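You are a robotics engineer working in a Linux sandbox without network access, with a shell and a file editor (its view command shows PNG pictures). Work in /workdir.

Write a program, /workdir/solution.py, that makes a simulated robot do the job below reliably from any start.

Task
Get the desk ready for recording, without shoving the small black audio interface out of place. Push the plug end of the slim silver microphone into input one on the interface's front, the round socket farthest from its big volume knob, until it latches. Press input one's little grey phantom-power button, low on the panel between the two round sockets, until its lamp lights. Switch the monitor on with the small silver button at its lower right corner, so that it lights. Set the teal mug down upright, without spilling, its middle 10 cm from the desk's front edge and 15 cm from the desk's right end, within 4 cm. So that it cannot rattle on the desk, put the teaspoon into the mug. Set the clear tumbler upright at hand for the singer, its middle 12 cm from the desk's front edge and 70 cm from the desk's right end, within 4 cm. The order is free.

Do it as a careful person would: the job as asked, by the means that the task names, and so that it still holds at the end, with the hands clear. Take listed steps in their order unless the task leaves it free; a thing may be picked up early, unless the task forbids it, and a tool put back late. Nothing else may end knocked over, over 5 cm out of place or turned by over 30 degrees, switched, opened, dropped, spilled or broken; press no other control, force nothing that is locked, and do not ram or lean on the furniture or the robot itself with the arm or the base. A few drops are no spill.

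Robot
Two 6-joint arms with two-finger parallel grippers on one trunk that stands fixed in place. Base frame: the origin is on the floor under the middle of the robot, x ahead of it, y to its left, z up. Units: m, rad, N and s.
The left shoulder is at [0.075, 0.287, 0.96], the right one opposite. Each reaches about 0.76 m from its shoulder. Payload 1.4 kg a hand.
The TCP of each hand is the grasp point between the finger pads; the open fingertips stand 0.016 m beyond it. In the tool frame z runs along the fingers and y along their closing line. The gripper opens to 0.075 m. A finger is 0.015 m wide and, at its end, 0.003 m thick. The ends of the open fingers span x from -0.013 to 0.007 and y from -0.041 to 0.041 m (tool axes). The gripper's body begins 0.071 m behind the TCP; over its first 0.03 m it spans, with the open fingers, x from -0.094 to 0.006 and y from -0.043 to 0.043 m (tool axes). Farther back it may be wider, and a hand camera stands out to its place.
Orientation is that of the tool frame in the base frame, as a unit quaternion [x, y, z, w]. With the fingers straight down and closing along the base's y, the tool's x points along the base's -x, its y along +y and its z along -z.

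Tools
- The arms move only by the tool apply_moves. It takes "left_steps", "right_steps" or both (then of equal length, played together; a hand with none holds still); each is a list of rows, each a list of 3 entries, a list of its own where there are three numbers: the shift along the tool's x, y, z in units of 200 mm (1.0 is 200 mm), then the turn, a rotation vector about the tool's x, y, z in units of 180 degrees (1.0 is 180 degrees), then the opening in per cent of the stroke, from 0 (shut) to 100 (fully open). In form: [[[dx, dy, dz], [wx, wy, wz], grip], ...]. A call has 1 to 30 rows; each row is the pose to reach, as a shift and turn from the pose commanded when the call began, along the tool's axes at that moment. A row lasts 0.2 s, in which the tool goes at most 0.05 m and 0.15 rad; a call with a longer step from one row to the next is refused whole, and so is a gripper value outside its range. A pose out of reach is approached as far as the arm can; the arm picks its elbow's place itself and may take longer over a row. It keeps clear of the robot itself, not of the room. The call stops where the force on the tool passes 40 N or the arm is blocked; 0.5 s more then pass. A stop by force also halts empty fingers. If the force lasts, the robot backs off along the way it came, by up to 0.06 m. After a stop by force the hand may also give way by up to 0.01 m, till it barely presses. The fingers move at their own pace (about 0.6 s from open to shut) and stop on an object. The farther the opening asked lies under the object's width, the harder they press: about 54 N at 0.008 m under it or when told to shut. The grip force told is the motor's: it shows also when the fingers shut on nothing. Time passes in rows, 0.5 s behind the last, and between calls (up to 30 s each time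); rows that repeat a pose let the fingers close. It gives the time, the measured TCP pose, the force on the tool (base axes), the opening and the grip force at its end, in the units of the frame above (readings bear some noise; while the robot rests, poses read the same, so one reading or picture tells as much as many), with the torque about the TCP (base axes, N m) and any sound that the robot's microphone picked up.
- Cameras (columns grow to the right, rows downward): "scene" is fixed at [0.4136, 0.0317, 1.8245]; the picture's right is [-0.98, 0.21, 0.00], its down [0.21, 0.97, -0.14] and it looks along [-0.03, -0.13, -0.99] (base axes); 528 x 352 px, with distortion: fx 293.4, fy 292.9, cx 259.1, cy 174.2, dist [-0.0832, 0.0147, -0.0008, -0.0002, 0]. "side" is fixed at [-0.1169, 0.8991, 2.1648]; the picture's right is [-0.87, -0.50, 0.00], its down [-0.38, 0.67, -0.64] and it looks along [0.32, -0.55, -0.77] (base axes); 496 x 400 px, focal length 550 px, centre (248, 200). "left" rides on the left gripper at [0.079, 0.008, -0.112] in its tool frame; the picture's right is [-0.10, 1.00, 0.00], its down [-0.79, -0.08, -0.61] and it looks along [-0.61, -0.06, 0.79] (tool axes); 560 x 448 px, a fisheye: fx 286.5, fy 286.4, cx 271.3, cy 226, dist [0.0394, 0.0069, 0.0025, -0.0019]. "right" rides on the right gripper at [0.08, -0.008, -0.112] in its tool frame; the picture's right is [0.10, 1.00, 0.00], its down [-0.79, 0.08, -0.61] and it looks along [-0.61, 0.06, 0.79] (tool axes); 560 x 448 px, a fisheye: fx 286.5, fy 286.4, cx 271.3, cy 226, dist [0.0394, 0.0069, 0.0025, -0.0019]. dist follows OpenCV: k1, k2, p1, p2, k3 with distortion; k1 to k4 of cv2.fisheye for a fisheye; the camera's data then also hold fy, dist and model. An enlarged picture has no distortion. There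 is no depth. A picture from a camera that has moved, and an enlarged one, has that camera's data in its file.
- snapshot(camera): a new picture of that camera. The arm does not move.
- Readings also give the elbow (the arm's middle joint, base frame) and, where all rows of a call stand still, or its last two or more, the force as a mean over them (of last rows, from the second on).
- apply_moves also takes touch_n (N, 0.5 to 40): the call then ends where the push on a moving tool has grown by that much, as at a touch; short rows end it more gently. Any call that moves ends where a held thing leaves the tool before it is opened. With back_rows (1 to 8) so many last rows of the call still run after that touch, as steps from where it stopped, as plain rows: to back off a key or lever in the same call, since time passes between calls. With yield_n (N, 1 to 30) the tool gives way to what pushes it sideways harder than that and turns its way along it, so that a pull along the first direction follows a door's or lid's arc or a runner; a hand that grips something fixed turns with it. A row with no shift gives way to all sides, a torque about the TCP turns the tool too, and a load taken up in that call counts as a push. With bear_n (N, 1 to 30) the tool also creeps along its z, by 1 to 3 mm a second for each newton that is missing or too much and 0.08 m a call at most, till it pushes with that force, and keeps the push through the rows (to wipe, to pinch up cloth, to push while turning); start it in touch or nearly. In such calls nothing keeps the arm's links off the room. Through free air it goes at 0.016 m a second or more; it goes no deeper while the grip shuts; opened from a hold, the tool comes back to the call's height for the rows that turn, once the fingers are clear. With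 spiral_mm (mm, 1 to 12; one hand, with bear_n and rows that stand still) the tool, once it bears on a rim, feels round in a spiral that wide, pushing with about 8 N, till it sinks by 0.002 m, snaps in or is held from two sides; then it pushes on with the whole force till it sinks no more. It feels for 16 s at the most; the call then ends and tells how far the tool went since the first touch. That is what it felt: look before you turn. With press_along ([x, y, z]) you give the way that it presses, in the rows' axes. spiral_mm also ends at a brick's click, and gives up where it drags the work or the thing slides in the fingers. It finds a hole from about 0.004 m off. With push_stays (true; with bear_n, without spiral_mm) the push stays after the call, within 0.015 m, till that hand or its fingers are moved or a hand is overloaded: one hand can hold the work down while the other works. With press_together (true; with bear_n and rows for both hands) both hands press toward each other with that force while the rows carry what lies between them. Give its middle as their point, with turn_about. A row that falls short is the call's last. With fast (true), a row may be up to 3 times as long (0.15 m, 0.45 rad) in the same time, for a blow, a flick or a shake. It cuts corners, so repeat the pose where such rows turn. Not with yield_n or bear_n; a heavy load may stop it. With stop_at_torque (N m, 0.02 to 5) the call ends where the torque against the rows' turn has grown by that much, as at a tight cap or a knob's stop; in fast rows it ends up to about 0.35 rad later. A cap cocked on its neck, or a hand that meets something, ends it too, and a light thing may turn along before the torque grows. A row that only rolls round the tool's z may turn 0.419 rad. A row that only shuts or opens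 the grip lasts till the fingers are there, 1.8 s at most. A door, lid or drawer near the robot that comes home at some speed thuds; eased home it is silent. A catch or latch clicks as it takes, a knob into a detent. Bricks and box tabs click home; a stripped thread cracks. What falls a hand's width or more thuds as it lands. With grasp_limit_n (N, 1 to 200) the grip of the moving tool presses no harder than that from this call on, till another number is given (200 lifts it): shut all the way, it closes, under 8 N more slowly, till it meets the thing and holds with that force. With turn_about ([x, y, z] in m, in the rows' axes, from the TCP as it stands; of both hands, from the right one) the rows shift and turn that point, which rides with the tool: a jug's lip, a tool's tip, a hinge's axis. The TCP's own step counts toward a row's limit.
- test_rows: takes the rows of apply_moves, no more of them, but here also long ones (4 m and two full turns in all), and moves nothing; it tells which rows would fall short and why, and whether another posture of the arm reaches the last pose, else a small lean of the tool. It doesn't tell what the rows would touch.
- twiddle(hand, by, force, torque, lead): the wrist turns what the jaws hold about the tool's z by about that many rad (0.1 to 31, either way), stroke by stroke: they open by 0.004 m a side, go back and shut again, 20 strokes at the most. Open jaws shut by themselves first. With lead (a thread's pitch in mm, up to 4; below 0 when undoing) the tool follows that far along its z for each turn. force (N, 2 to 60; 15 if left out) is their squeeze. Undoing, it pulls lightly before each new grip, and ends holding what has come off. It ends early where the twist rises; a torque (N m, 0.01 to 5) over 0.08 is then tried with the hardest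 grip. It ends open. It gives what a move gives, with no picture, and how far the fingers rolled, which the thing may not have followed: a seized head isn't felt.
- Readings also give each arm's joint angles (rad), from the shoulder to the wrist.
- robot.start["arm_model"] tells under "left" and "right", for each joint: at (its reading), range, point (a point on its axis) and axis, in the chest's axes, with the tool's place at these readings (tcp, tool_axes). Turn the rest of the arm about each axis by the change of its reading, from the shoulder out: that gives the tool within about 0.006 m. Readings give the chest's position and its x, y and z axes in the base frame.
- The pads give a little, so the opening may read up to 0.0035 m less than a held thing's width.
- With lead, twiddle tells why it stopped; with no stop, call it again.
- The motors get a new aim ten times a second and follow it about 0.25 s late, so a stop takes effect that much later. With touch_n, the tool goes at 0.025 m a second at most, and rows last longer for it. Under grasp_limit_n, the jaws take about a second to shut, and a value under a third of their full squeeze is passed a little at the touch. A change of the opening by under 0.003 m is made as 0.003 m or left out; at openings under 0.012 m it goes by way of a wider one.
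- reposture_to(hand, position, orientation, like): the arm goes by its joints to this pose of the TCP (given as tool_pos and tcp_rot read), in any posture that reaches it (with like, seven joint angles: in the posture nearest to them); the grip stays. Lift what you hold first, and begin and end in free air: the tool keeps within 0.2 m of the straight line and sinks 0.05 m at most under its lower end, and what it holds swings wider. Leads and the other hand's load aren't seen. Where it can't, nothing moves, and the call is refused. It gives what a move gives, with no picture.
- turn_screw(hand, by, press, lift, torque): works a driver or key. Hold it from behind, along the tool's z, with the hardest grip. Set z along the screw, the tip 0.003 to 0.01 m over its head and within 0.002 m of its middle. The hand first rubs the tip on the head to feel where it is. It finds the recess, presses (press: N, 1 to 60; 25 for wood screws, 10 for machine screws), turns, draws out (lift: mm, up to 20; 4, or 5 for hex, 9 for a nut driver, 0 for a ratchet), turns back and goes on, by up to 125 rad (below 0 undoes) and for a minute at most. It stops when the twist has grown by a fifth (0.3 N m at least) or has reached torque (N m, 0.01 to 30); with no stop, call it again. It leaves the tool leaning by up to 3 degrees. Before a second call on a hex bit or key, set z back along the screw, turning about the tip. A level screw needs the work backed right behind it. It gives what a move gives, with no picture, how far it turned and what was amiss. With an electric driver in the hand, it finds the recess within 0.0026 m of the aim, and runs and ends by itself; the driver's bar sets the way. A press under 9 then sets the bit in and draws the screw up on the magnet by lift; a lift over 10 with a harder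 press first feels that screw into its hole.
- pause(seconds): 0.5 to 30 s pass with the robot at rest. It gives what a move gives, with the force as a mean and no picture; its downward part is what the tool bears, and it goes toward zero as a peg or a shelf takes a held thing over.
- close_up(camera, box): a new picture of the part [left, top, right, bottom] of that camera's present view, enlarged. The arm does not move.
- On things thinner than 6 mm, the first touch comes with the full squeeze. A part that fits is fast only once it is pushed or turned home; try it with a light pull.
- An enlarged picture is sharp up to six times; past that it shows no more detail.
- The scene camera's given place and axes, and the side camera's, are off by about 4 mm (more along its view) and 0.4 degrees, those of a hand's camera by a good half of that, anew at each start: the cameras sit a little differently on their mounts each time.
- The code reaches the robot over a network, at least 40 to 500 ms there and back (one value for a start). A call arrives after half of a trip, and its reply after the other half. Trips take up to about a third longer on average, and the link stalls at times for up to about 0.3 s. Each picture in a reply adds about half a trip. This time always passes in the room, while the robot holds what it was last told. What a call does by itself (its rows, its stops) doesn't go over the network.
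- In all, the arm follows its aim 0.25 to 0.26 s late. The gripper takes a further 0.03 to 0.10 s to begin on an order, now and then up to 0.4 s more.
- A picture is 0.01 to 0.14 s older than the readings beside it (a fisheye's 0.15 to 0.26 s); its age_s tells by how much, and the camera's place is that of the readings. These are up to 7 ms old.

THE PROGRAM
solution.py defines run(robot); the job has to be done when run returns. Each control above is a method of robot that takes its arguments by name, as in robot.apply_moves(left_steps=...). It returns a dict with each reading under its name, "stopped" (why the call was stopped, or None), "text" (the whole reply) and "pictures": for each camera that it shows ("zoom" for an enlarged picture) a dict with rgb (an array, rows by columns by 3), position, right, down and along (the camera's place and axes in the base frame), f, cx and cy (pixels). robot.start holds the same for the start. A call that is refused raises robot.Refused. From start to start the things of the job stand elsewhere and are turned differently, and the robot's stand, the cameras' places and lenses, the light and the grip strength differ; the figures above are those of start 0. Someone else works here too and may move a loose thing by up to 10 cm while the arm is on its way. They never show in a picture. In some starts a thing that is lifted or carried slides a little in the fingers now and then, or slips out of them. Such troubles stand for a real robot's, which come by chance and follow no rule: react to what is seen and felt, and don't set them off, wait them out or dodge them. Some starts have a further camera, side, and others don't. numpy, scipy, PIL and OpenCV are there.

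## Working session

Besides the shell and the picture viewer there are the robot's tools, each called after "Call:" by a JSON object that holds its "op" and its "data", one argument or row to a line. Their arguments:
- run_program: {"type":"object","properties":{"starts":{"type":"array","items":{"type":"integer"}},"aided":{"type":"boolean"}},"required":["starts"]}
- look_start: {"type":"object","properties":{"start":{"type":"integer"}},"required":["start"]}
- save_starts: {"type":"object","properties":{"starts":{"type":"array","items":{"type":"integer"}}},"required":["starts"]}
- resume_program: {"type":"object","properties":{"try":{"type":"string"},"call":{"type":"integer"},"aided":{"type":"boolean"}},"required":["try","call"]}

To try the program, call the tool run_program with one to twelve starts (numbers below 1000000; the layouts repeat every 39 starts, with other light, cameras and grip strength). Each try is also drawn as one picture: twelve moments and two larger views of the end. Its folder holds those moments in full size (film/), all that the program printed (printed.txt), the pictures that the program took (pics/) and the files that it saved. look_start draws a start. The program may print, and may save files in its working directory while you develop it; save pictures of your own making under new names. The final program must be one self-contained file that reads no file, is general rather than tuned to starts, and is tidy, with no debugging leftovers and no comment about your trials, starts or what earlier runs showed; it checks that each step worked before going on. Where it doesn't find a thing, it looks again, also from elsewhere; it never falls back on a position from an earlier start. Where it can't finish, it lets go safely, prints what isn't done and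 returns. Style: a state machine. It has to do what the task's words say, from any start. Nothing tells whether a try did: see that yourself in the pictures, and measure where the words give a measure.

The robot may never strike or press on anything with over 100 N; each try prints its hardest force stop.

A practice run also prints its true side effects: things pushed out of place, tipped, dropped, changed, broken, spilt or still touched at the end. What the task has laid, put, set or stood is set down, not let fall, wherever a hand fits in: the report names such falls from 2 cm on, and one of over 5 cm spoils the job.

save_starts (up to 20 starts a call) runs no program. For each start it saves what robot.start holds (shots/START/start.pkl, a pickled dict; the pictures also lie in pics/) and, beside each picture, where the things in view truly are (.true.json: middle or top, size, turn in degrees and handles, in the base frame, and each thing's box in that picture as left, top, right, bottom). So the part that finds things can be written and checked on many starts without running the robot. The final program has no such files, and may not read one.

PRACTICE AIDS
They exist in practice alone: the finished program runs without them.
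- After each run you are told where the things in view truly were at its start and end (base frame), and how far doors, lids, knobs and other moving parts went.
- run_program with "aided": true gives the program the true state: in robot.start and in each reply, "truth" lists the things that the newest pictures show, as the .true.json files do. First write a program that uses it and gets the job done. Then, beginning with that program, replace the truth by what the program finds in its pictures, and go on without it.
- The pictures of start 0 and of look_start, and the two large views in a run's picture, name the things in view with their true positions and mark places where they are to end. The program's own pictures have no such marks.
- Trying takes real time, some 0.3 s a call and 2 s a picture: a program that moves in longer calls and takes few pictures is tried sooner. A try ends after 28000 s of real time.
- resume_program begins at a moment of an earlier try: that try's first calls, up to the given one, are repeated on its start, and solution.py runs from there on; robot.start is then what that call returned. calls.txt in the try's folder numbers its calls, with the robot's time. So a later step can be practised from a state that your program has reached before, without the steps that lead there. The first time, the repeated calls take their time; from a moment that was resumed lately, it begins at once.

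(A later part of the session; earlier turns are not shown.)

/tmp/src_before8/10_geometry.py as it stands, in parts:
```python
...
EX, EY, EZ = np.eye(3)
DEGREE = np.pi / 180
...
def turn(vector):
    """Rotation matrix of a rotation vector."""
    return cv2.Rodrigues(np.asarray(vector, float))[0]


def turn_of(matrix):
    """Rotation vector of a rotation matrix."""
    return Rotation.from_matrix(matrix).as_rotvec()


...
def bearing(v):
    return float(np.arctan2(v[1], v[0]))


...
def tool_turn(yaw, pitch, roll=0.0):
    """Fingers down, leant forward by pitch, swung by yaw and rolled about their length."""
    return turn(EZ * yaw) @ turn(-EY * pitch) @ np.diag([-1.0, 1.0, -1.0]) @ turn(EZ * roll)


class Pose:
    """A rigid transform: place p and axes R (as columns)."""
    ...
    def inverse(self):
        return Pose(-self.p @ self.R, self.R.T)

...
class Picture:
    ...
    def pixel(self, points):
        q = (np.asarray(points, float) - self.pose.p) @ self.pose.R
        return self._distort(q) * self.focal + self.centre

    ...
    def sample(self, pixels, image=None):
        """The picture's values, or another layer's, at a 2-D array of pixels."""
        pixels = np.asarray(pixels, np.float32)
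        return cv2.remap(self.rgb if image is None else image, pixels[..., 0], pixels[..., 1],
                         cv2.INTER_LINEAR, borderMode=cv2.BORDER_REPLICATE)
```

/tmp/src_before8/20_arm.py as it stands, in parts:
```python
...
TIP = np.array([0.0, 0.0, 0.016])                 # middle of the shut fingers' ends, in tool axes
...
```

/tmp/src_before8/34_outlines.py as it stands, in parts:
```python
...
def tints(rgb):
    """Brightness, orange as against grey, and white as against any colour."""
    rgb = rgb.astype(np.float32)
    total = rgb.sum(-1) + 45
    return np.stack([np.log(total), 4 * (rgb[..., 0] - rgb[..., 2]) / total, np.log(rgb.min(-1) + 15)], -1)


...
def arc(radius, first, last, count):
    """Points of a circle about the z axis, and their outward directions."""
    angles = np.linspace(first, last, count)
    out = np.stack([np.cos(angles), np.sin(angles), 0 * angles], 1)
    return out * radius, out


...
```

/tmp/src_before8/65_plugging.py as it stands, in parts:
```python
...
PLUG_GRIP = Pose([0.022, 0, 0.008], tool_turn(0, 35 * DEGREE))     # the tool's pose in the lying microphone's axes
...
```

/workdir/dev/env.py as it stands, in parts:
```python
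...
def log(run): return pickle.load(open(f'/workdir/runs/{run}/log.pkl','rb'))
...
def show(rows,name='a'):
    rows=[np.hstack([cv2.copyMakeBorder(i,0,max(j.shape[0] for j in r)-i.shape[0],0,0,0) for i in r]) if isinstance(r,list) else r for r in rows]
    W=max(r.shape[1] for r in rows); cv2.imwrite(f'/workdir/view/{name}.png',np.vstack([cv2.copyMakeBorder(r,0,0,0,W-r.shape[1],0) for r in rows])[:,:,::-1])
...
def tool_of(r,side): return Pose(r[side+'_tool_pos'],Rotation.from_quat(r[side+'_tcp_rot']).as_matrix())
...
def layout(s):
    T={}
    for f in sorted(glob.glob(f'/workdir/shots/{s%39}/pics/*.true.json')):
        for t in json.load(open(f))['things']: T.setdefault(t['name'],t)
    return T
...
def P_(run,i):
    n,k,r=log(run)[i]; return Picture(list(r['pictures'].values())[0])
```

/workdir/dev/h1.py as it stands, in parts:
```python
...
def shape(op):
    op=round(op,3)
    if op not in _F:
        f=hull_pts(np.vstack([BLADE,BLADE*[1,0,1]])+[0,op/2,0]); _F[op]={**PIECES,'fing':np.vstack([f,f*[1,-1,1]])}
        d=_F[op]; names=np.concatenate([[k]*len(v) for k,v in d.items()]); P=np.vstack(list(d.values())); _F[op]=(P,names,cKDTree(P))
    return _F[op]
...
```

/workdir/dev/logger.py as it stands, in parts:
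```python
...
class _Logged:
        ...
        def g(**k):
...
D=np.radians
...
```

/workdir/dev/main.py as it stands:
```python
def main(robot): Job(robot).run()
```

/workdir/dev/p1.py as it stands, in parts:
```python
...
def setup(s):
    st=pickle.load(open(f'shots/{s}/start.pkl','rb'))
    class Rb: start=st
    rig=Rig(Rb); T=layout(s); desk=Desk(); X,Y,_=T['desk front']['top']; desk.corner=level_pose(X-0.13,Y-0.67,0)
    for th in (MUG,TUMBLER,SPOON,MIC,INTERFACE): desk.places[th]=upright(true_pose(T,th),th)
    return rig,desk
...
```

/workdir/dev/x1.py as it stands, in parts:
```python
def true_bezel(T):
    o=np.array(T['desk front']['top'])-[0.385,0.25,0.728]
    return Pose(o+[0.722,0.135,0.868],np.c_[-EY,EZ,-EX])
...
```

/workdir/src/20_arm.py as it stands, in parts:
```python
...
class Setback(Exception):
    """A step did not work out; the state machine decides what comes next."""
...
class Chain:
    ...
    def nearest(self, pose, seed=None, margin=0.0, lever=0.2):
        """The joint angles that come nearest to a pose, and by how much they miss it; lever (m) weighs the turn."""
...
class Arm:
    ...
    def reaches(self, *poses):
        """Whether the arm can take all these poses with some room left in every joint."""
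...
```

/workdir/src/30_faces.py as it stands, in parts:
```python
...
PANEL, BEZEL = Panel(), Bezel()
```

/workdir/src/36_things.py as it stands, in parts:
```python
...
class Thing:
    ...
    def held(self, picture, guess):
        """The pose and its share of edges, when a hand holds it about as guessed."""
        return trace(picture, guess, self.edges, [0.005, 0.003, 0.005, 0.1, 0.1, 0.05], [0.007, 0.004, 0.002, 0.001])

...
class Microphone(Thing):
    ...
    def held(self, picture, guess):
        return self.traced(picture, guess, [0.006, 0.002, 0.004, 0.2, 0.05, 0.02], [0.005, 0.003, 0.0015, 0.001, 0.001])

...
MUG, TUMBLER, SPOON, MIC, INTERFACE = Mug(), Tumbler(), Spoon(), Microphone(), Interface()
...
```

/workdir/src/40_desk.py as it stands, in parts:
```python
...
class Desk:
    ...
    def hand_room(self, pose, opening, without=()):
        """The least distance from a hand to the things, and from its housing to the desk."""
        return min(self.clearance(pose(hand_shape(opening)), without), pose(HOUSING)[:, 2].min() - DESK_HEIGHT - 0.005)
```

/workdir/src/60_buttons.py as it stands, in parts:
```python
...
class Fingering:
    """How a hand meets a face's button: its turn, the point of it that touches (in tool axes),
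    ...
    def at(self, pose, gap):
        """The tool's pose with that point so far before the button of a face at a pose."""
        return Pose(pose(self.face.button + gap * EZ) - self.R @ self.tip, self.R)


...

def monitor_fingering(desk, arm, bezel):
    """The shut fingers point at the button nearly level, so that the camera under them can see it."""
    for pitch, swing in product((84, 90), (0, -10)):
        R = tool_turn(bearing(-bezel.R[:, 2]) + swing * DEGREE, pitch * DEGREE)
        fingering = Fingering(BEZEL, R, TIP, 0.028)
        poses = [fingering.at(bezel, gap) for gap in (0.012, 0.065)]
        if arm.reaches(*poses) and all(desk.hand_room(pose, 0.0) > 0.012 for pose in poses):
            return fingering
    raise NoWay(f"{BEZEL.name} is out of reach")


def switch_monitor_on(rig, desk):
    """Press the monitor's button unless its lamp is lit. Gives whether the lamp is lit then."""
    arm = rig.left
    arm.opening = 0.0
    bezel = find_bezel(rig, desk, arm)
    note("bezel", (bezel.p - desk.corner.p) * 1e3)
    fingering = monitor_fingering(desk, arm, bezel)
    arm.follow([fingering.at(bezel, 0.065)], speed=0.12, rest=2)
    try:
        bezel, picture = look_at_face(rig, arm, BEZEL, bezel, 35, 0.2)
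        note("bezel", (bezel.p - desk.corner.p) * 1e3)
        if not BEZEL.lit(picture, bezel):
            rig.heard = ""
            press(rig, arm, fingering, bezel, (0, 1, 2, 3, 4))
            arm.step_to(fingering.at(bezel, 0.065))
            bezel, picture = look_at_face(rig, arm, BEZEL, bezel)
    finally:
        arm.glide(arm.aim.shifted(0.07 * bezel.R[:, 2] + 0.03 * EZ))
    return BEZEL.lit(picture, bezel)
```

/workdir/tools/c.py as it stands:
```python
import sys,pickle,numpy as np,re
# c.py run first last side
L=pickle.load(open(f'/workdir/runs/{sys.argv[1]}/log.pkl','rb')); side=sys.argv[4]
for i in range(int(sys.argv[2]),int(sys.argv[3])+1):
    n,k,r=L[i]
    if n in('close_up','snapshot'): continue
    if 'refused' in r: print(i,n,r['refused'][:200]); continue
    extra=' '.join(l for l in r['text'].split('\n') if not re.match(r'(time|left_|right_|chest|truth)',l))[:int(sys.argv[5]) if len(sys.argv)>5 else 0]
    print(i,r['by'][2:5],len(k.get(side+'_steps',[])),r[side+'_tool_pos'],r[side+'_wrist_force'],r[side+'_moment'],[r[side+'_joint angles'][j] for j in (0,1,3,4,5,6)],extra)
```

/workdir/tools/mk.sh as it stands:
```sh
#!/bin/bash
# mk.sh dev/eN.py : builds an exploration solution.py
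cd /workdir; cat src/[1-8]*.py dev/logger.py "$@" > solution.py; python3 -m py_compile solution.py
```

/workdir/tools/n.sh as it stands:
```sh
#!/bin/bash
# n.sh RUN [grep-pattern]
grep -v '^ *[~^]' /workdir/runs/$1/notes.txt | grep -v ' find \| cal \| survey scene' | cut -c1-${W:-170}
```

```bash
cd /workdir; python3 - <<'E'
exec(open('dev/p1.py').read().split("if __name__")[0])
for s in (11,2):
  rig,desk=setup(s); B=true_bezel(layout(s)); rig.left.chain.low[2]=0.3
  for pitch in (84,88,92,96):
    o=[]
    for sw in (0,-5,-10):
        f=Fingering(BEZEL,tool_turn(bearing(-B.R[:,2])+D(sw),D(pitch)),TIP,0.028); q,m=rig.left.chain.nearest(f.at(B,-0.002)); o.append((round(q[2],2),round(m*1e3),round(desk.hand_room(f.at(B,0.0),0)*1e3)))
    print(s,pitch,o)
E
```

```text
11 84 [(np.float64(0.58), 0, 47), (np.float64(0.56), 0, 47), (np.float64(0.5), 0, 47)]
11 88 [(np.float64(0.64), 0, 36), (np.float64(0.63), 0, 36), (np.float64(0.59), 0, 36)]
11 92 [(np.float64(0.67), 0, 26), (np.float64(0.66), 0, 26), (np.float64(0.61), 0, 26)]
11 96 [(np.float64(0.66), 0, 16), (np.float64(0.65), 0, 16), (np.float64(0.6), 0, 16)]
2 84 [(np.float64(1.05), 0, 47), (np.float64(1.06), 0, 47), (np.float64(1.06), 0, 47)]
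2 88 [(np.float64(1.08), 0, 36), (np.float64(1.09), 0, 36), (np.float64(1.09), 0, 36)]
2 92 [(np.float64(1.09), 0, 26), (np.float64(1.11), 0, 26), (np.float64(1.1), 0, 26)]
2 96 [(np.float64(1.09), 0, 16), (np.float64(1.1), 0, 16), (np.float64(1.09), 0, 16)]
```

```bash
cd /workdir; python3 - <<'E'
f='src/60_buttons.py'
s=open(f).read(); i=s.index('def monitor_fingering'); j=s.index('def switch_monitor_on')
s=s[:i]+'''def monitor_fingering(desk, arm, bezel):
    """The shut fingers point at the button nearly level, so that the camera under them can see it."""
    tilted, level = (Fingering(BEZEL, tool_turn(bearing(-bezel.R[:, 2]), pitch * DEGREE), TIP, 0.028) for pitch in (84, 90))
    fingering = tilted if arm.reaches(tilted.at(bezel, -0.02)) else level
    if min(desk.hand_room(fingering.at(bezel, gap), 0.0) for gap in (0.0, 0.065)) < 0.008:
        raise Setback(f"something is in the way of {BEZEL.name}")
    return fingering


'''+s[j:]
open(f,'w').write(s)
E
tools/mk.sh dev/main.py
```

```text
(no output)
```

Call:
{"op": "run_program", "data": {
  "starts": [11,9,1,10],
  "aided": true
}}

```text
start 11: the program ran to its end; ended at 398 s after 242 calls; force stops 0; side effects: none; picture: runs/036_start11/film.png
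truly, at the start (base frame, m): audio interface middle [0.655, -0.057, 0.761], turned -84.0 degrees; mug middle [0.424, -0.318, 0.775], turned 165.0 degrees; desk front top [0.485, 0.25, 0.728], turned -90.0 degrees; teaspoon middle [0.413, -0.222, 0.735], turned 11.0 degrees; tumbler middle [0.526, 0.374, 0.774], turned 73.0 degrees; condenser microphone middle [0.432, 0.2, 0.738], turned -90.0 degrees; headphone volume knob middle [0.597, -0.158, 0.783], turned to 0.0 degrees (shut 0.0, open 270.0); main volume knob middle [0.592, -0.129, 0.776], turned to 45.0 degrees (shut 0.0, open 270.0); monitor mix knob middle [0.587, -0.059, 0.78], turned to 135.0 degrees (shut 0.0, open 270.0); input two gain knob middle [0.584, -0.04, 0.781], turned to 0.0 degrees (shut 0.0, open 270.0); headphone plug middle [0.602, -0.158, 0.755], turned -84.0 degrees; input one gain knob middle [0.58, 0.003, 0.78], turned to 0.0 degrees (shut 0.0, open 270.0)
truly, at the end (base frame, m): audio interface middle [0.65, -0.053, 0.763], turned -85.0 degrees; mug middle [0.444, -0.269, 0.775], turned 161.0 degrees; desk front top [0.485, 0.25, 0.728], turned -90.0 degrees; teaspoon middle [0.478, -0.273, 0.796], turned 169.0 degrees; tumbler middle [0.474, 0.285, 0.774], turned 75.0 degrees
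truly, parts that move: headphone volume knob turns from 0 (shut) to 270 (open) degrees: 0 at the start, 0 to 0 on the way, 0 at the end; main volume knob turns from 0 (shut) to 270 (open) degrees: 45 at the start, 45 to 45 on the way, 45 at the end; monitor mix knob turns from 0 (shut) to 270 (open) degrees: 135 at the start, 135 to 135 on the way, 135 at the end; input two gain knob turns from 0 (shut) to 270 (open) degrees: 0 at the start, 0 to 0 on the way, 0 at the end; input one gain knob turns from 0 (shut) to 270 (open) degrees: 0 at the start, 0 to 0 on the way, 0 at the end; right speaker power switch turns from -11 (shut) to 11 (open) degrees: -11 at the start, -11 to -11 on the way, -11 at the end; metronome weight slides from 0 (shut) to 70 (open) mm: 35 at the start, 35 to 35 on the way, 35 at the end; metronome pendulum turns from 0 (shut) to 32 (open) degrees: 0 at the start, 0 to 0 on the way, 0 at the end
The desk is ready for recording.

start 9: the program ran to its end; ended at 514 s after 297 calls; force stops 0; side effects: none; picture: runs/036_start9/film.png
truly, at the start (base frame, m): audio interface middle [0.505, -0.057, 0.761], turned -84.0 degrees; mug middle [0.456, -0.236, 0.775], turned -31.0 degrees; desk front top [0.335, 0.25, 0.728], turned -90.0 degrees; teaspoon middle [0.271, -0.189, 0.735], turned -33.0 degrees; tumbler middle [0.386, 0.33, 0.774], turned -63.0 degrees; headphone volume knob middle [0.447, -0.158, 0.783], turned to 0.0 degrees (shut 0.0, open 270.0); main volume knob middle [0.442, -0.129, 0.776], turned to 45.0 degrees (shut 0.0, open 270.0); monitor mix knob middle [0.437, -0.059, 0.78], turned to 135.0 degrees (shut 0.0, open 270.0); input two gain knob middle [0.434, -0.04, 0.781], turned to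 0.0 degrees (shut 0.0, open 270.0); headphone plug middle [0.452, -0.158, 0.755], turned -84.0 degrees; condenser microphone middle [0.282, 0.2, 0.738], turned -90.0 degrees; input one gain knob middle [0.43, 0.003, 0.78], turned to 0.0 degrees (shut 0.0, open 270.0); memory card middle [0.496, 0.182, 0.729], turned -78.0 degrees; right speaker power switch middle [0.67, -0.133, 1.109], turned to -11.0 degrees (shut -11.0, open 11.0); enter key middle [0.534, 0.24, 0.736], slid to -0.0 (shut 0.0, open 0.002); keypad point key middle [0.534, 0.258, 0.736], slid to -0.0 (shut 0.0, open 0.002)
truly, at the end (base frame, m): audio interface middle [0.499, -0.056, 0.751], turned -86.0 degrees; mug middle [0.309, -0.275, 0.775], turned -27.0 degrees; desk front top [0.335, 0.25, 0.728], turned -90.0 degrees; teaspoon middle [0.302, -0.265, 0.792], turned -153.0 degrees; tumbler middle [0.326, 0.281, 0.774], turned -62.0 degrees; wireless mouse middle [0.34, 0.67, 0.752], turned -90.0 degrees; mouse pad middle [0.34, 0.67, 0.729], turned -90.0 degrees; right mouse button middle [0.369, 0.654, 0.762], slid to -0.0 (shut 0.0, open 0.001); scroll wheel middle [0.37, 0.67, 0.76], turned to 0.0 degrees (shut 0.0, open 360.0); left mouse button middle [0.369, 0.686, 0.762], slid to -0.0 (shut 0.0, open 0.001)
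truly, parts that move: headphone volume knob turns from 0 (shut) to 270 (open) degrees: 0 at the start, 0 to 0 on the way, 0 at the end; main volume knob turns from 0 (shut) to 270 (open) degrees: 45 at the start, 45 to 45 on the way, 45 at the end; monitor mix knob turns from 0 (shut) to 270 (open) degrees: 135 at the start, 135 to 135 on the way, 135 at the end; input two gain knob turns from 0 (shut) to 270 (open) degrees: 0 at the start, 0 to 0 on the way, 0 at the end; input one gain knob turns from 0 (shut) to 270 (open) degrees: 0 at the start, 0 to 0 on the way, 0 at the end; right speaker power switch turns from -11 (shut) to 11 (open) degrees: -11 at the start, -11 to -11 on the way, -11 at the end; enter key slides from 0 (shut) to 2 (open) mm: -0 at the start, -0 to -0 on the way, -0 at the end; keypad point key slides from 0 (shut) to 2 (open) mm: -0 at the start, -0 to -0 on the way, -0 at the end
The desk is ready for recording.

start 1: the program ran to its end; ended at 470 s after 285 calls; force stops 0; side effects: none; picture: runs/036_start1/film.png
truly, at the start (base frame, m): audio interface middle [0.559, -0.111, 0.761], turned -79.0 degrees; mug middle [0.496, -0.325, 0.775], turned 83.0 degrees; desk front top [0.385, 0.2, 0.728], turned -90.0 degrees; teaspoon middle [0.347, -0.085, 0.735], turned -48.0 degrees; tumbler middle [0.448, 0.308, 0.774], turned -109.0 degrees; condenser microphone middle [0.332, 0.15, 0.738], turned -90.0 degrees; monitor mix knob middle [0.491, -0.119, 0.779], turned to 135.0 degrees (shut 0.0, open 270.0); input two gain knob middle [0.487, -0.101, 0.78], turned to 0.0 degrees (shut 0.0, open 270.0); main volume knob middle [0.502, -0.189, 0.776], turned to 45.0 degrees (shut 0.0, open 270.0); headphone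 volume knob middle [0.51, -0.217, 0.783], turned to 0.0 degrees (shut 0.0, open 270.0); input one gain knob middle [0.478, -0.058, 0.779], turned to 0.0 degrees (shut 0.0, open 270.0); headphone plug middle [0.515, -0.217, 0.755], turned -79.0 degrees; memory card middle [0.546, 0.132, 0.729], turned -78.0 degrees; enter key middle [0.584, 0.19, 0.736], slid to -0.0 (shut 0.0, open 0.002); keypad point key middle [0.584, 0.208, 0.736], slid to -0.0 (shut 0.0, open 0.002); keypad zero key middle [0.583, 0.234, 0.736], slid to -0.0 (shut 0.0, open 0.002)
truly, at the end (base frame, m): audio interface middle [0.555, -0.11, 0.763], turned -80.0 degrees; mug middle [0.347, -0.305, 0.775], turned 83.0 degrees; desk front top [0.385, 0.2, 0.728], turned -90.0 degrees; teaspoon middle [0.362, -0.324, 0.796], turned 177.0 degrees; tumbler middle [0.375, 0.232, 0.774], turned -112.0 degrees; wireless mouse middle [0.39, 0.62, 0.752], turned -90.0 degrees
truly, parts that move: monitor mix knob turns from 0 (shut) to 270 (open) degrees: 135 at the start, 135 to 135 on the way, 135 at the end; input two gain knob turns from 0 (shut) to 270 (open) degrees: 0 at the start, 0 to 0 on the way, 0 at the end; main volume knob turns from 0 (shut) to 270 (open) degrees: 45 at the start, 45 to 45 on the way, 45 at the end; headphone volume knob turns from 0 (shut) to 270 (open) degrees: 0 at the start, 0 to 0 on the way, 0 at the end; input one gain knob turns from 0 (shut) to 270 (open) degrees: 0 at the start, 0 to 0 on the way, 0 at the end; enter key slides from 0 (shut) to 2 (open) mm: -0 at the start, -0 to -0 on the way, -0 at the end; keypad point key slides from 0 (shut) to 2 (open) mm: -0 at the start, -0 to -0 on the way, -0 at the end; keypad zero key slides from 0 (shut) to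 2 (open) mm: -0 at the start, -0 to -0 on the way, -0 at the end
plug_in: the left arm cannot reach [ 0.41 -0.04  0.77]
The desk is ready for recording.

start 10: the program ran to its end; ended at 941 s after 583 calls; force stops 0; side effects: none; picture: runs/036_start10/film.png
truly, at the start (base frame, m): audio interface middle [0.505, -0.007, 0.761], turned -84.0 degrees; mug middle [0.33, -0.277, 0.775], turned -146.0 degrees; desk front top [0.335, 0.3, 0.728], turned -90.0 degrees; teaspoon middle [0.315, 0.003, 0.735], turned 36.0 degrees; tumbler middle [0.423, 0.198, 0.774], turned 171.0 degrees; condenser microphone middle [0.282, 0.25, 0.738], turned -90.0 degrees; input one gain knob middle [0.43, 0.053, 0.78], turned to 0.0 degrees (shut 0.0, open 270.0); input two gain knob middle [0.434, 0.01, 0.781], turned to 0.0 degrees (shut 0.0, open 270.0); monitor mix knob middle [0.437, -0.009, 0.78], turned to 135.0 degrees (shut 0.0, open 270.0); memory card middle [0.496, 0.232, 0.729], turned -78.0 degrees; main volume knob middle [0.442, -0.079, 0.776], turned to 45.0 degrees (shut 0.0, open 270.0); headphone volume knob middle [0.447, -0.108, 0.783], turned to 0.0 degrees (shut 0.0, open 270.0); enter key middle [0.534, 0.29, 0.736], slid to -0.0 (shut 0.0, open 0.002); keypad point key middle [0.534, 0.308, 0.736], slid to -0.0 (shut 0.0, open 0.002); headphone plug middle [0.452, -0.108, 0.755], turned -84.0 degrees; keypad equals key middle [0.553, 0.291, 0.738], slid to -0.0 (shut 0.0, open 0.002)
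truly, at the end (base frame, m): audio interface middle [0.5, -0.008, 0.751], turned -85.0 degrees; mug middle [0.287, -0.223, 0.775], turned -145.0 degrees; desk front top [0.335, 0.3, 0.728], turned -90.0 degrees; teaspoon middle [0.304, -0.204, 0.793], turned -112.0 degrees; tumbler middle [0.312, 0.335, 0.774], turned 165.0 degrees; wireless mouse middle [0.34, 0.72, 0.752], turned -90.0 degrees; mouse pad middle [0.34, 0.72, 0.729], turned -90.0 degrees; right mouse button middle [0.369, 0.704, 0.762], slid to -0.0 (shut 0.0, open 0.001); scroll wheel middle [0.37, 0.72, 0.76], turned to 0.0 degrees (shut 0.0, open 360.0); left mouse button middle [0.369, 0.736, 0.762], slid to -0.0 (shut 0.0, open 0.001)
truly, parts that move: input one gain knob turns from 0 (shut) to 270 (open) degrees: 0 at the start, 0 to 0 on the way, 0 at the end; input two gain knob turns from 0 (shut) to 270 (open) degrees: 0 at the start, 0 to 0 on the way, 0 at the end; monitor mix knob turns from 0 (shut) to 270 (open) degrees: 135 at the start, 135 to 135 on the way, 135 at the end; main volume knob turns from 0 (shut) to 270 (open) degrees: 45 at the start, 45 to 45 on the way, 45 at the end; headphone volume knob turns from 0 (shut) to 270 (open) degrees: 0 at the start, 0 to 0 on the way, 0 at the end; enter key slides from 0 (shut) to 2 (open) mm: -0 at the start, -0 to -0 on the way, -0 at the end; keypad point key slides from 0 (shut) to 2 (open) mm: -0 at the start, -0 to -0 on the way, -0 at the end; keypad equals key slides from 0 (shut) to 2 (open) mm: -0 at the start, -0 to -0 on the way, -0 at the end
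switch_phantom_on: the left arm stopped early: out of reach
switch_phantom_on: the left arm stopped early: out of reach
switch_phantom_on: the left arm stopped early: out of reach
switch_phantom_on: the left arm stopped early: out of reach
switch_phantom_on: the left arm stopped early: out of reach
Not done: phantom power is not switched on; the microphone is not plugged in.
```

```bash
cd /workdir
f(){ W=130 tools/n.sh $1 | sed -n "/== switch_phantom_on/,/$2/p" | grep -v '== choose\|== look\|== recover\|  line' | sed -E 's/<box \[([^]]*)\] y/<\1 /; s/ t90>/>/'; }; f 036_start10 'xxx' | head -70
```

```text
#131 t184 == switch_phantom_on
#131 t184 == fetch_microphone
#131 t184 == fetch_microphone
#131 t184 == fetch_microphone
#138 t211 pinch [-2.1 -1. -1.8] [16.7 -5.8 3.4]
#140 t213 held tumbler 0.758 [-1.5 -1.5 -1.2] [ 0. -3. -0.] 0.0042
#145 t223 held tumbler 0.725 [ 1.7 0.5 -1.1] [-0. -0. 0.] 0.0042
#147 t228 down [-3. -2. -0.]
#157 t239 == switch_phantom_on
#157 t239 == fetch_microphone
#160 t247 mic [18.5 -0.8 -3.4] [10.8 -3.1 -3. ] 10.9
#164 t255 grip [ 1.4 1.7 -0.2] [12. -3. -2.9]
#167 t257 held microphone 0.9 [ 1.3 -0.3 -4.1] [-5. -3. 1.] 0.0185
#189 t283 == switch_phantom_on
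#189 t283 == fetch_microphone
#192 t291 mic [19. -1.5 -2.6] [10.8 -2.6 -0.5] 10.8
#196 t299 grip [ 1.04 -0.356 0.143] [11.8 -2.7 -0.2]
#199 t302 held microphone 0.853 [ 2. -1.8 -3.6] [-4. -3. 1.] 0.0185
#217 t323 == switch_phantom_on
#228 t342 touch [ 7.6 2.6 11.2]
#231 t348 hold [-5.9 21. -0. ] <0.5, -0.004, 0.763 -85.0>
#235 t359 SETBACK the left arm stopped early: out of reach
#241 t368 == switch_phantom_on
#241 t368 == switch_phantom_on
#245 t384 SETBACK the left arm stopped early: out of reach
#251 t394 == switch_phantom_on
#251 t394 == switch_phantom_on
#255 t410 SETBACK the left arm stopped early: out of reach
#261 t419 == switch_phantom_on
#261 t419 == switch_phantom_on
#265 t435 SETBACK the left arm stopped early: out of reach
#279 t459 == switch_phantom_on
#279 t459 == switch_phantom_on
#290 t482 touch [ 7.7 3.4 11.2]
#293 t488 hold [-2.9 16.1 0.4] <0.5, -0.004, 0.763 -85.0>
#297 t499 SETBACK the left arm stopped early: out of reach
#303 t508 == plug_in
#303 t508 == fetch_microphone
#303 t508 == fetch_microphone
#306 t525 mic [19. -1.6 -2.6] [10.6 -2.7 -0.7] 10.6
#310 t532 grip [ 3.4 -1.  0.4] [ 8.9 -2.7 -0.7]
#313 t535 held microphone 0.794 [ 2.7 -2.6 -3.9] [ 2. -1. 1.] 0.0185
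#329 t556 == plug_in
#329 t556 == fetch_microphone
#332 t564 mic [18.8 -1.8 -1.9] [27.7 -2.6 -0.6] 27.7
#336 t572 grip [ 1.058 0.601 -0.633] [29.5 -2.4 -0.6]
#339 t574 held microphone 0.882 [-0.672 -0.067 -0.735] [ 0. -1. -0.] 0.0185
#357 t598 == plug_in
#357 t598 == fetch_microphone
#360 t605 mic [18.9 -1.2 -2. ] [16.4 -2.6 -0.1] 16.4
#364 t614 grip [1.151 0.095 0.075] [19.7 -2.5 -0.1]
#367 t616 held microphone 0.841 [ 2.3 -2. -3.9] [-2. -2. 0.] 0.0185
#384 t638 == plug_in
#384 t638 == fetch_microphone
#387 t646 mic [18.7 -1.3 -2.2] [16.4 -2.6 0.1] 16.4
#391 t654 grip [ 1.9 -0. -0.9] [16.6 -2.4 0.1]
#394 t656 held microphone 0.8 [ 4.2 -1.6 -2.7] [-2. -2. 0.] 0.0185
#411 t678 == plug_in
#411 t678 == fetch_microphone
#414 t686 mic [18.1 -1.3 -1.3] [10.7 -2.3 -0.2] 10.7
#418 t695 grip [2.6 0.3 0.2] [ 9.3 -2.7 -0.2]
#421 t697 held microphone 0.794 [ 2.2 -1.3 -3.9] [ 2. -1. 1.] 0.0185
#437 t718 == plug_in
#437 t718 == fetch_microphone
#440 t726 mic [18.3 -1.8 -1.7] [44.9 -2.8 0.2] 44.9
#444 t734 grip [ 0.614 0.94 -1.384] [46.8 -1.8 -0. ]
#447 t737 held microphone 0.918 [-1.5 0.4 -0.5] [-4. -0. -0.] 0.0185
#463 t759 == plug_in
#463 t759 == fetch_microphone
#466 t767 mic [18.2 -1.4 -1.5] [16.5 -2.3 0.8] 16.5
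```

```bash
cd /workdir; f(){ W=130 tools/n.sh $1 | sed -n "/== switch_phantom_on/,\$p" | grep -v '== choose\|== look\|== recover\|  line\| held \| pic ' | sed -E 's/<box \[([^]]*)\] y/<\1 /; s/ t90>/>/; s/^#[0-9]+ t[0-9]+ +(aim|plug|press|push)/\1/'; }; f 036_start11 | cut -c1-100; python3 tools/c.py 036_start10 233 234 left 400 | cut -c1-600
```

```text
#125 t190 == switch_phantom_on
#133 t207 touch [ 6.9 0.3 26.5]
#136 t214 hold [-26.8 31.  9.2] <0.65, -0.054, 0.762 -84.0>
#145 t232 gap [ 0.6 0.7 13.5]
press 0 [-0.134 -1.357 0.345] <0.65, -0.054, 0.762 -84.0>
#147 t236   ! click  ['glide', 'aim_joints', 'lean', 'press']
press 0.8 [-0.382 -1.43 -0.821] <0.65, -0.054, 0.762 -84.0>
#148 t238 out [-3.1 -2.6 35.9]
#150 t240 == plug_in
#154 t249 mic [ 4.7 7.9 -4.4] [10.9 0.6 -1.8] 10.9
#158 t257 grip [1.364 0.254 0.377] [10.2 0.7 -1.7]
plug [-15.  21.7 36.3] [ 6. -1. 2.] 0.929 <0.65, -0.054, 0.762 -85.0>
plug [ 3. -0.1 22.4] [ 0. 0. -0.] 0.936 <0.65, -0.054, 0.762 -85.0>
plug [1.9 0.7 2.5] [-1. -0. 0.] 0.937 <0.65, -0.054, 0.762 -85.0>
aim [-0.5 0. ] [ 1.7 -0.4 -3.4]
aim [0. 0.2] [-0.1 -0.7 -2.7]
plug [-0.5 0.3 -7.1] [-0. -0. 0.] 0.909 <0.65, -0.054, 0.763 -85.0>
push 4
plug [ -0.5  0.3 -10.8] [-0. -1. 0.] 0.921 <0.65, -0.054, 0.763 -85.0>
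#177 t285   ! snap  ['glide', 'aim_joints', 'lean', 'push']
push 5
#194 t317 == set_tumbler
#201 t331 pinch [-0.55  0.278 -0.989] [ 3.8 6.9 -1.7]
#210 t346 down [-2.3 1.5 -1. ]
#219 t358 == switch_monitor_on
#222 t366 bezel [469.5 551.6 134.5]
#224 t370 bezel [473.6 559. 138.7]
#224 t370 lamp 58 170
#229 t377 gap [-0.2 0.3 27.8]
press 0 [-0.887 -0.749 -1.321] <0.65, -0.053, 0.763 -85.0>
#231 t381   ! click  ['glide', 'aim_joints', 'lean', 'press']
press 1 [-0.9 -0.7 -1.5] <0.65, -0.053, 0.763 -85.0>
#232 t384 out [ 1.4 -7.9 37.1]
#235 t387 lamp 171 191
#242 t397 == finish
#242 t397 end real 673 cpu 26.4
233 ['glide', 'travel', 'press_phantom'] 8 [0.3647, 0.1096, 0.8096] [0.4, -0.7, 3.8] [0.06, 0.08, 0.01] [0.663, 0.691, 2.883, -1.504, 2.042, 1.806] left joints allow a turn about the tool's z of: [3.491, 0.0]
234 ['glide', 'follow', 'press_phantom'] 9 [0.3666, 0.0676, 0.7952] [0.5, 2.0, 0.1] [0.0, 0.01, -0.1] [0.796, 0.752, 2.751, -1.405, 2.152, 1.88] left hand out of reach, approached as far as the arm can: row 5 (row 5: the arm would meet the robot's body; short by 0.007 m and 0.0 rad) left joints allow a turn about the tool's z of: [3.142, 0.0]
```

```bash
cd /workdir; f(){ W=130 tools/n.sh $1 | sed -n "/== switch_phantom_on/,/== set_tumbler/p" | grep -v '== choose\|== look\|== recover\|  line\| held \| pic ' | sed -E 's/<box \[([^]]*)\] y/<\1 /; s/ t90>/>/; s/^#[0-9]+ t[0-9]+ +(aim|plug|press|push)/\1/'; }; f 036_start1 | cut -c1-100; echo; f 036_start9 | cut -c1-100
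```

```text
#93 t141 == switch_phantom_on
#104 t161 touch [ 6.6 -0.2 11.1]
#107 t167 hold [-17.1 25.  0.3] <0.554, -0.109, 0.763 -79.0>
#116 t184 gap [ 3. -0.3 18.5]
press 0 [-1.1 -1.8 0.3] <0.554, -0.109, 0.763 -79.0>
press 0.8 [-1.4 -1.8 -0.6] <0.554, -0.109, 0.763 -79.0>
#125 t200   ! click  ['glide', 'aim_joints', 'lean', 'press']
press 1.6 [-1.8 -1.9 -1.7] <0.554, -0.109, 0.763 -79.0>
#126 t203 out [-3.5 -2. 34.4]
#128 t205 == plug_in
#132 t214 mic [ 1.7 -13.3  3.4] [ 8.6 -1.5 -2. ] 8.62
#136 t221 grip [ 0.354 -0.857 0.158] [ 7.7 -1.8 -2.2]
plug [-35.1 13.4 24.4] [10. 1. 1.] 0.861 <0.554, -0.109, 0.763 -79.0>
plug [-2.5 -2.8 23.8] [1. 1. 0.] 0.865 <0.554, -0.109, 0.763 -79.0>
plug [3.4 0. 7. ] [ 0. 0. -0.] 0.833 <0.554, -0.109, 0.763 -79.0>
aim [-0.5 0. ] [ 0.1 -1.7 -2.8]
plug [ 0.9 -1.5 -2.7] [ 0. 0. -0.] 0.863 <0.554, -0.109, 0.763 -79.0>
aim [0. 0.2] [-0.916 -0.831 -1.311]
plug [-1.8 0.6 -0.4] [32. 1. 0.] 0.894 <0.554, -0.11, 0.763 -79.0>
aim [-1. 0.] [-0.2 -6.  2. ]
aim [-0.5 0.6] [-1.6 -3.2 2.1]
aim [-0.5 -0.6] [-1.2 -4.6 1.9]
aim [-1.6 0. ] [-1.5 -3.1 1.9]
aim [-0.5 0. ] [-1.5 -1.3 1.9]
aim [0. 0.2] [-1.3 -0.5 1.9]
plug [ 1.1 -6. -2.7] [28. 2. -0.] 0.767 <0.554, -0.11, 0.763 -79.0>
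#184 t299 SETBACK the left arm cannot reach [ 0.41 -0.04  0.77]
#190 t308 == plug_in
#193 t317 mic [ 1.2 -14.6  3.9] [10.3 -1.7 -2.4] 10.3
#197 t325 grip [-0.303 -0.537 -0.051] [ 7. -1.7 -2.5]
plug [-32.9 16.2 23. ] [10. 1. 2.] 0.886 <0.554, -0.11, 0.763 -79.0>
plug [-0.3 -1.7 23.4] [-0. 1. -0.] 0.864 <0.554, -0.11, 0.763 -79.0>
plug [3.1 0.5 7.4] [-0. -0. 0.] 0.853 <0.554, -0.11, 0.763 -80.0>
aim [-0.5 0. ] [-0.7 -0.2 -3.5]
plug [-0.4 0.2 -6.7] [ 0. -0. 0.] 0.87 <0.554, -0.11, 0.763 -79.0>
push 4
plug [ -0.4  0.2 -11.9] [-1. -0. 0.] 0.839 <0.554, -0.11, 0.763 -79.0>
#216 t353   ! snap  ['glide', 'aim_joints', 'lean', 'push']
push 5
#233 t384 == set_tumbler

#127 t207 == switch_phantom_on
#127 t207 == fetch_microphone
#130 t217 mic [ 2.3 1.7 -2.8] [ 7.6 -2.5 -1.5] 7.59
#134 t226 grip [ 0.14  0.703 -0.797] [ 9.1 -2.6 -1.4]
#157 t256 == switch_phantom_on
#170 t282 touch [8.1 2.7 3.6]
#173 t288 hold [ 4.4 19. -4.3] <0.5, -0.054, 0.762 -84.0>
#190 t321 gap [ 1.4 -0.3 13.9]
press 0 [-2.5 -1.  0.3] <0.5, -0.054, 0.763 -85.0>
press 0.8 [-2.6 -1.4 -0.2] <0.5, -0.054, 0.762 -85.0>
press 1.6 [-2.7 -0.8 -0.8] <0.5, -0.054, 0.763 -84.0>
#196 t333   ! click  ['glide', 'aim_joints', 'lean', 'press']
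press 2.4 [-3.1 -0.7 -1.6] <0.5, -0.054, 0.763 -84.0>
#197 t335   ! click, click  ['glide', 'step_to', 'draw_back', 'press']
#197 t335 out [-2.3 1.2 37.7]
#199 t338 == plug_in
#203 t347 mic [1. 1. 5.5] [14.6 -2.3 0.1] 14.6
#207 t356 grip [ 0.58  0.335 -0.595] [15. -2.8 0.1]
plug [-25.5  7.7 21.2] [4. 2. 2.] 0.855 <0.499, -0.056, 0.751 -85.0>
plug [-1.5 -1.2 22.7] [ 0. 0. -0.] 0.942 <0.499, -0.056, 0.751 -85.0>
plug [ 3.8 -0.4 5.1] [ 0. 0. -0.] 0.948 <0.499, -0.056, 0.751 -85.0>
aim [-0.5 0. ] [ 0.1 -0.1 -3.8]
plug [-0.4 0. -6.2] [-0. 0. -0.] 0.912 <0.499, -0.056, 0.751 -85.0>
push 4
plug [-0.4 0. -7.3] [-0. 0. -0.] 0.937 <0.499, -0.056, 0.751 -85.0>
push 5
plug [ -0.4  0.1 -10.8] [ 0. -0. 0.] 0.925 <0.499, -0.056, 0.751 -85.0>
#229 t390   ! snap  ['glide', 'aim_joints', 'lean', 'push']
push 6
#248 t426 == set_tumbler
```

```bash
cd /workdir; ls runs/036_start11/film | tr '\n' ' '; python3 tools/c.py 036_start11 127 136 right | cut -c1-170; python3 - <<'E'
exec(open('dev/env.py').read())
for run in ('036_start11','036_start1','036_start9'):
  L=log(run); print([(i,r['by'][2][:7]) for i,(n,k,r) in enumerate(L) if n=='close_up' and ('press_phantom' in r['by'] or 'measure' in r['by'])])
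E
```

```text
00_0s.png 01_22s.png 02_50s.png 03_70s.png 04_99s.png 05_118s.png 06_152s.png 07_180s.png 08_228s.png 09_271s.png 10_341s.png 11_398s.png 127 ['glide', 'travel', 'steady_interface'] 3 [0.6296, -0.0351, 0.8438] [0.4, -0.1, 2.8] [-0.04, 0.09, -0.05] [0.302, 1.105, 0.894, 0.382, 1.098, 0.202] 
128 ['glide', 'steady_interface', 'switch_phantom_on'] 5 [0.6296, -0.0351, 0.8293] [0.8, 0.0, 2.1] [-0.01, 0.04, -0.04] [0.302, 1.124, 0.915, 0.346, 1.098, 0.202] 
129 ['glide', 'touch_down', 'steady_interface'] 2 [0.6276, -0.0357, 0.8225] [1.2, 0.1, 2.1] [-0.04, 0.04, -0.04] [0.302, 1.127, 0.932, 0.33, 1.098, 0.202] 
130 ['glide', 'touch_down', 'steady_interface'] 2 [0.6274, -0.0358, 0.8171] [-3.4, -1.2, 1.3] [-0.04, 0.05, -0.04] [0.302, 1.136, 0.934, 0.323, 1.098, 0.202] 
131 ['glide', 'touch_down', 'steady_interface'] 2 [0.6289, -0.0354, 0.8162] [0.4, 0.1, 2.1] [-0.05, 0.06, -0.02] [0.302, 1.141, 0.934, 0.311, 1.098, 0.202] 
132 ['glide', 'touch_down', 'steady_interface'] 2 [0.6307, -0.0345, 0.8153] [-0.2, -0.4, 2.3] [-0.01, 0.01, -0.03] [0.302, 1.145, 0.934, 0.297, 1.098, 0.202] 
133 ['glide', 'touch_down', 'steady_interface'] 2 [0.6325, -0.034, 0.8146] [-2.3, -0.6, 2.1] [-0.02, -0.01, -0.07] [0.302, 1.148, 0.935, 0.281, 1.098, 0.199] 
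134 ['glide', 'aim_joints', 'lean'] 5 [0.6311, -0.0309, 0.8113] [-1.5, -0.6, 4.0] [-0.01, 0.02, -0.03] [0.305, 1.155, 0.939, 0.269, 1.087, 0.199] 
135 ['glide', 'aim_joints', 'lean'] 11 [0.6176, -0.019, 0.8035] [-2.6, -2.1, 8.5] [0.06, 0.07, -0.02] [0.319, 1.164, 0.955, 0.267, 1.042, 0.208] 
136 ['glide', 'aim_joints', 'lean'] 11 [0.6007, -0.0045, 0.7973] [1.6, 0.0, 14.5] [0.0, 0.11, -0.02] [0.339, 1.175, 0.96, 0.283, 0.993, 0.218] 
[(140, 'look_at'), (142, 'look_at'), (145, 'look_at'), (149, 'press_p'), (163, 'measure'), (165, 'measure'), (168, 'measure'), (174, 'measure'), (176, 'measure')]
[(111, 'look_at'), (113, 'look_at'), (116, 'look_at'), (127, 'press_p'), (141, 'measure'), (143, 'measure'), (148, 'measure'), (152, 'measure'), (157, 'measure'), (172, 'measure'), (202, 'measure'), (204, 'measure'), (209, 'measure'), (213, 'measure'), (215, 'measure')]
[(177, 'look_at'), (179, 'look_at'), (190, 'look_at'), (198, 'press_p'), (212, 'measure'), (214, 'measure'), (219, 'measure'), (223, 'measure'), (225, 'measure'), (227, 'measure')]
```

```bash
cd /workdir; python3 - <<'E'
exec(open('dev/env.py').read())
ims=[cv2.resize(cv2.imread('runs/036_start11/film/09_271s.png')[:,:,::-1],None,fx=1,fy=1)]
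print(ims[0].shape)
ims=[cv2.resize(i,(int(420*i.shape[1]/i.shape[0]),420)) for i in ims+[P_('036_start11',140).rgb]]
b=[cv2.resize(P_('036_start1',i).rgb,(380,380)) for i in (152,157,172)]
show([ims,b])
E
```

```text
(400, 640, 3)
```

View /workdir/view/a.png

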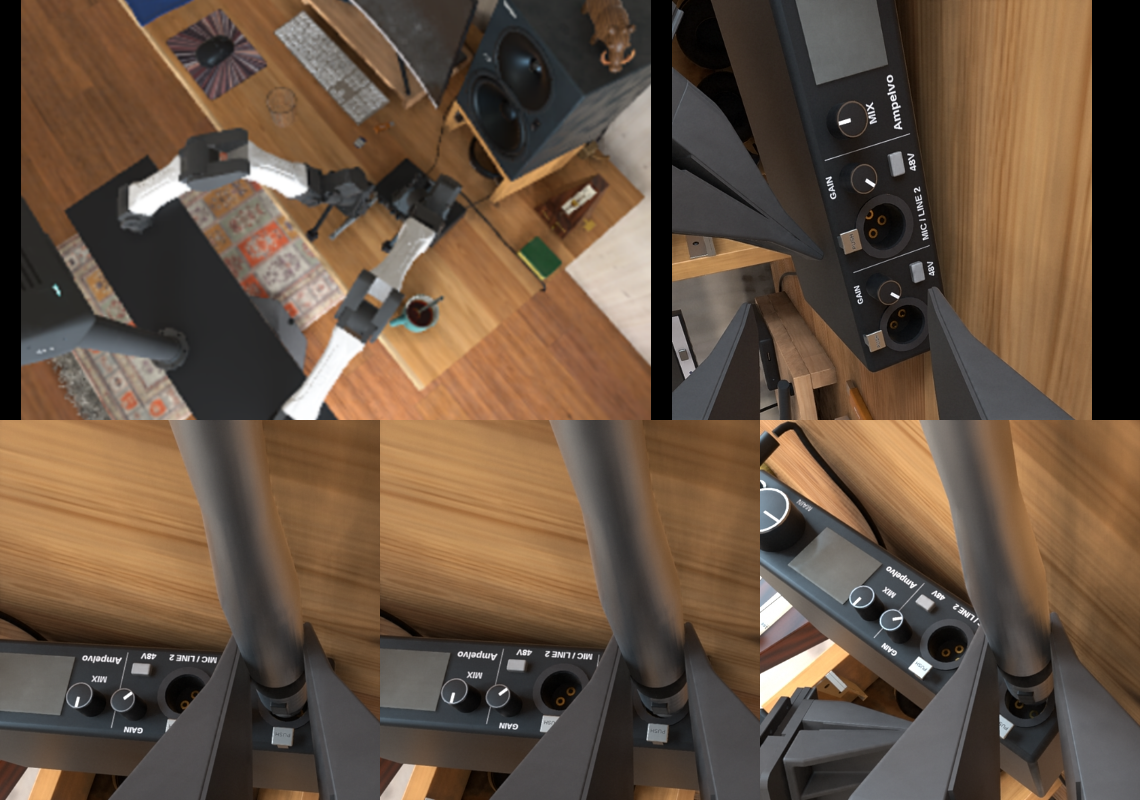

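```bash
cd /workdir; cat > dev/b1.py <<'E'
exec(open('dev/env.py').read())
import os
def prof(p,pose):
    near = bearing(MIC.END.inverse()(pose.inverse()(p.pose.p)))
    ring = arc(0.010, near - 1.35, near + 1.35, 91)[0]; heights=np.array([0.0195, 0.0225, 0.0285, 0.0305])
    shades = tints(p.sample(p.pixel((pose @ MIC.END)(ring + heights[:, None, None] * EZ))))[..., 0]
    d = np.convolve(shades[2:].mean(0) - shades[:2].mean(0), np.hanning(31) / 15, "same"); j=d.argmax()
    return round(-np.degrees(bearing(ring[j]))),round(float(d[j]),2)
for run in ('036_start1','036_start9','036_start11','035_start9'):
  L=log(run); grip=None; print('\n',run)
  for i,(n,k,r) in enumerate(L):
    if 'left_tool_pos' in r: tool=tool_of(r,'left')
    if n=='close_up' and 'plug_microphone' in r['by'] and k['camera']=='left' and r['by'][2] in('measure','look_in_hand'):
      p=P_(run,i)
      if r['by'][2]=='look_in_hand': grip=PLUG_GRIP.inverse()@Pose([0,0,0],turn(EX*(0.14 if run!='035_start9' else -0.5))); print('|',end='')
      pose,share=MIC.held(p,tool@grip); a,dk=prof(p,pose); g=tool.inverse()@pose; r0=np.degrees(turn_of((PLUG_GRIP@g).R)[0])
      grip=g@Pose([0,0,0],turn(EX*D(a)))
      print(f"{i}:{r0:.0f}>{r0+a:.0f}({dk})",end=' ')
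E
python3 dev/b1.py; python3 tools/c.py 036_start11 136 180 right | awk 'NR%12==1' | cut -c1-100
```

```text
 036_start1
|139:8>10(0.5) 141:9>9(0.36) 143:9>6(0.39) 148:9>5(0.36) 152:9>3(0.2) 157:9>4(0.25) 172:9>7(0.45) |200:9>11(0.47) 202:10>11(0.36) 204:10>8(0.37) 209:10>6(0.33) 213:10>4(0.17) 215:10>4(0.19) 
 036_start9
|210:13>16(0.6) 212:14>16(0.43) 214:15>15(0.36) 219:15>11(0.33) 223:15>17(0.26) 225:14>11(0.23) 227:15>12(0.23) 
 036_start11
|161:11>14(0.53) 163:10>12(0.35) 165:11>11(0.33) 168:11>13(0.26) 174:10>9(0.2) 176:10>8(0.19) 
 035_start9
|195:-28>-32(0.73) 197:-28>-33(0.52) 199:-29>-35(0.57) |224:-27>-30(0.72) 226:-27>-32(0.52) 228:-27>-32(0.54) |253:-23>-27(0.68) 255:-23>-30(0.48) 257:-24>-29(0.57) 136 ['glide', 'aim_joints', 'lean'] 11 [0.6007, -0.0045, 0.7973] [1.6, 0.0, 14.5] [0.0, 0.11, -0.02]
152 ['glide', 'travel', 'reach_for_microphone'] 0 [0.5996, -0.004, 0.797] [0.1, -0.5, 13.8] [0.04, 0
170 ['run_up', 'enter', 'plug_microphone'] 0 [0.5996, -0.0039, 0.797] [-0.1, -0.2, 13.1] [0.09, 0.19
```

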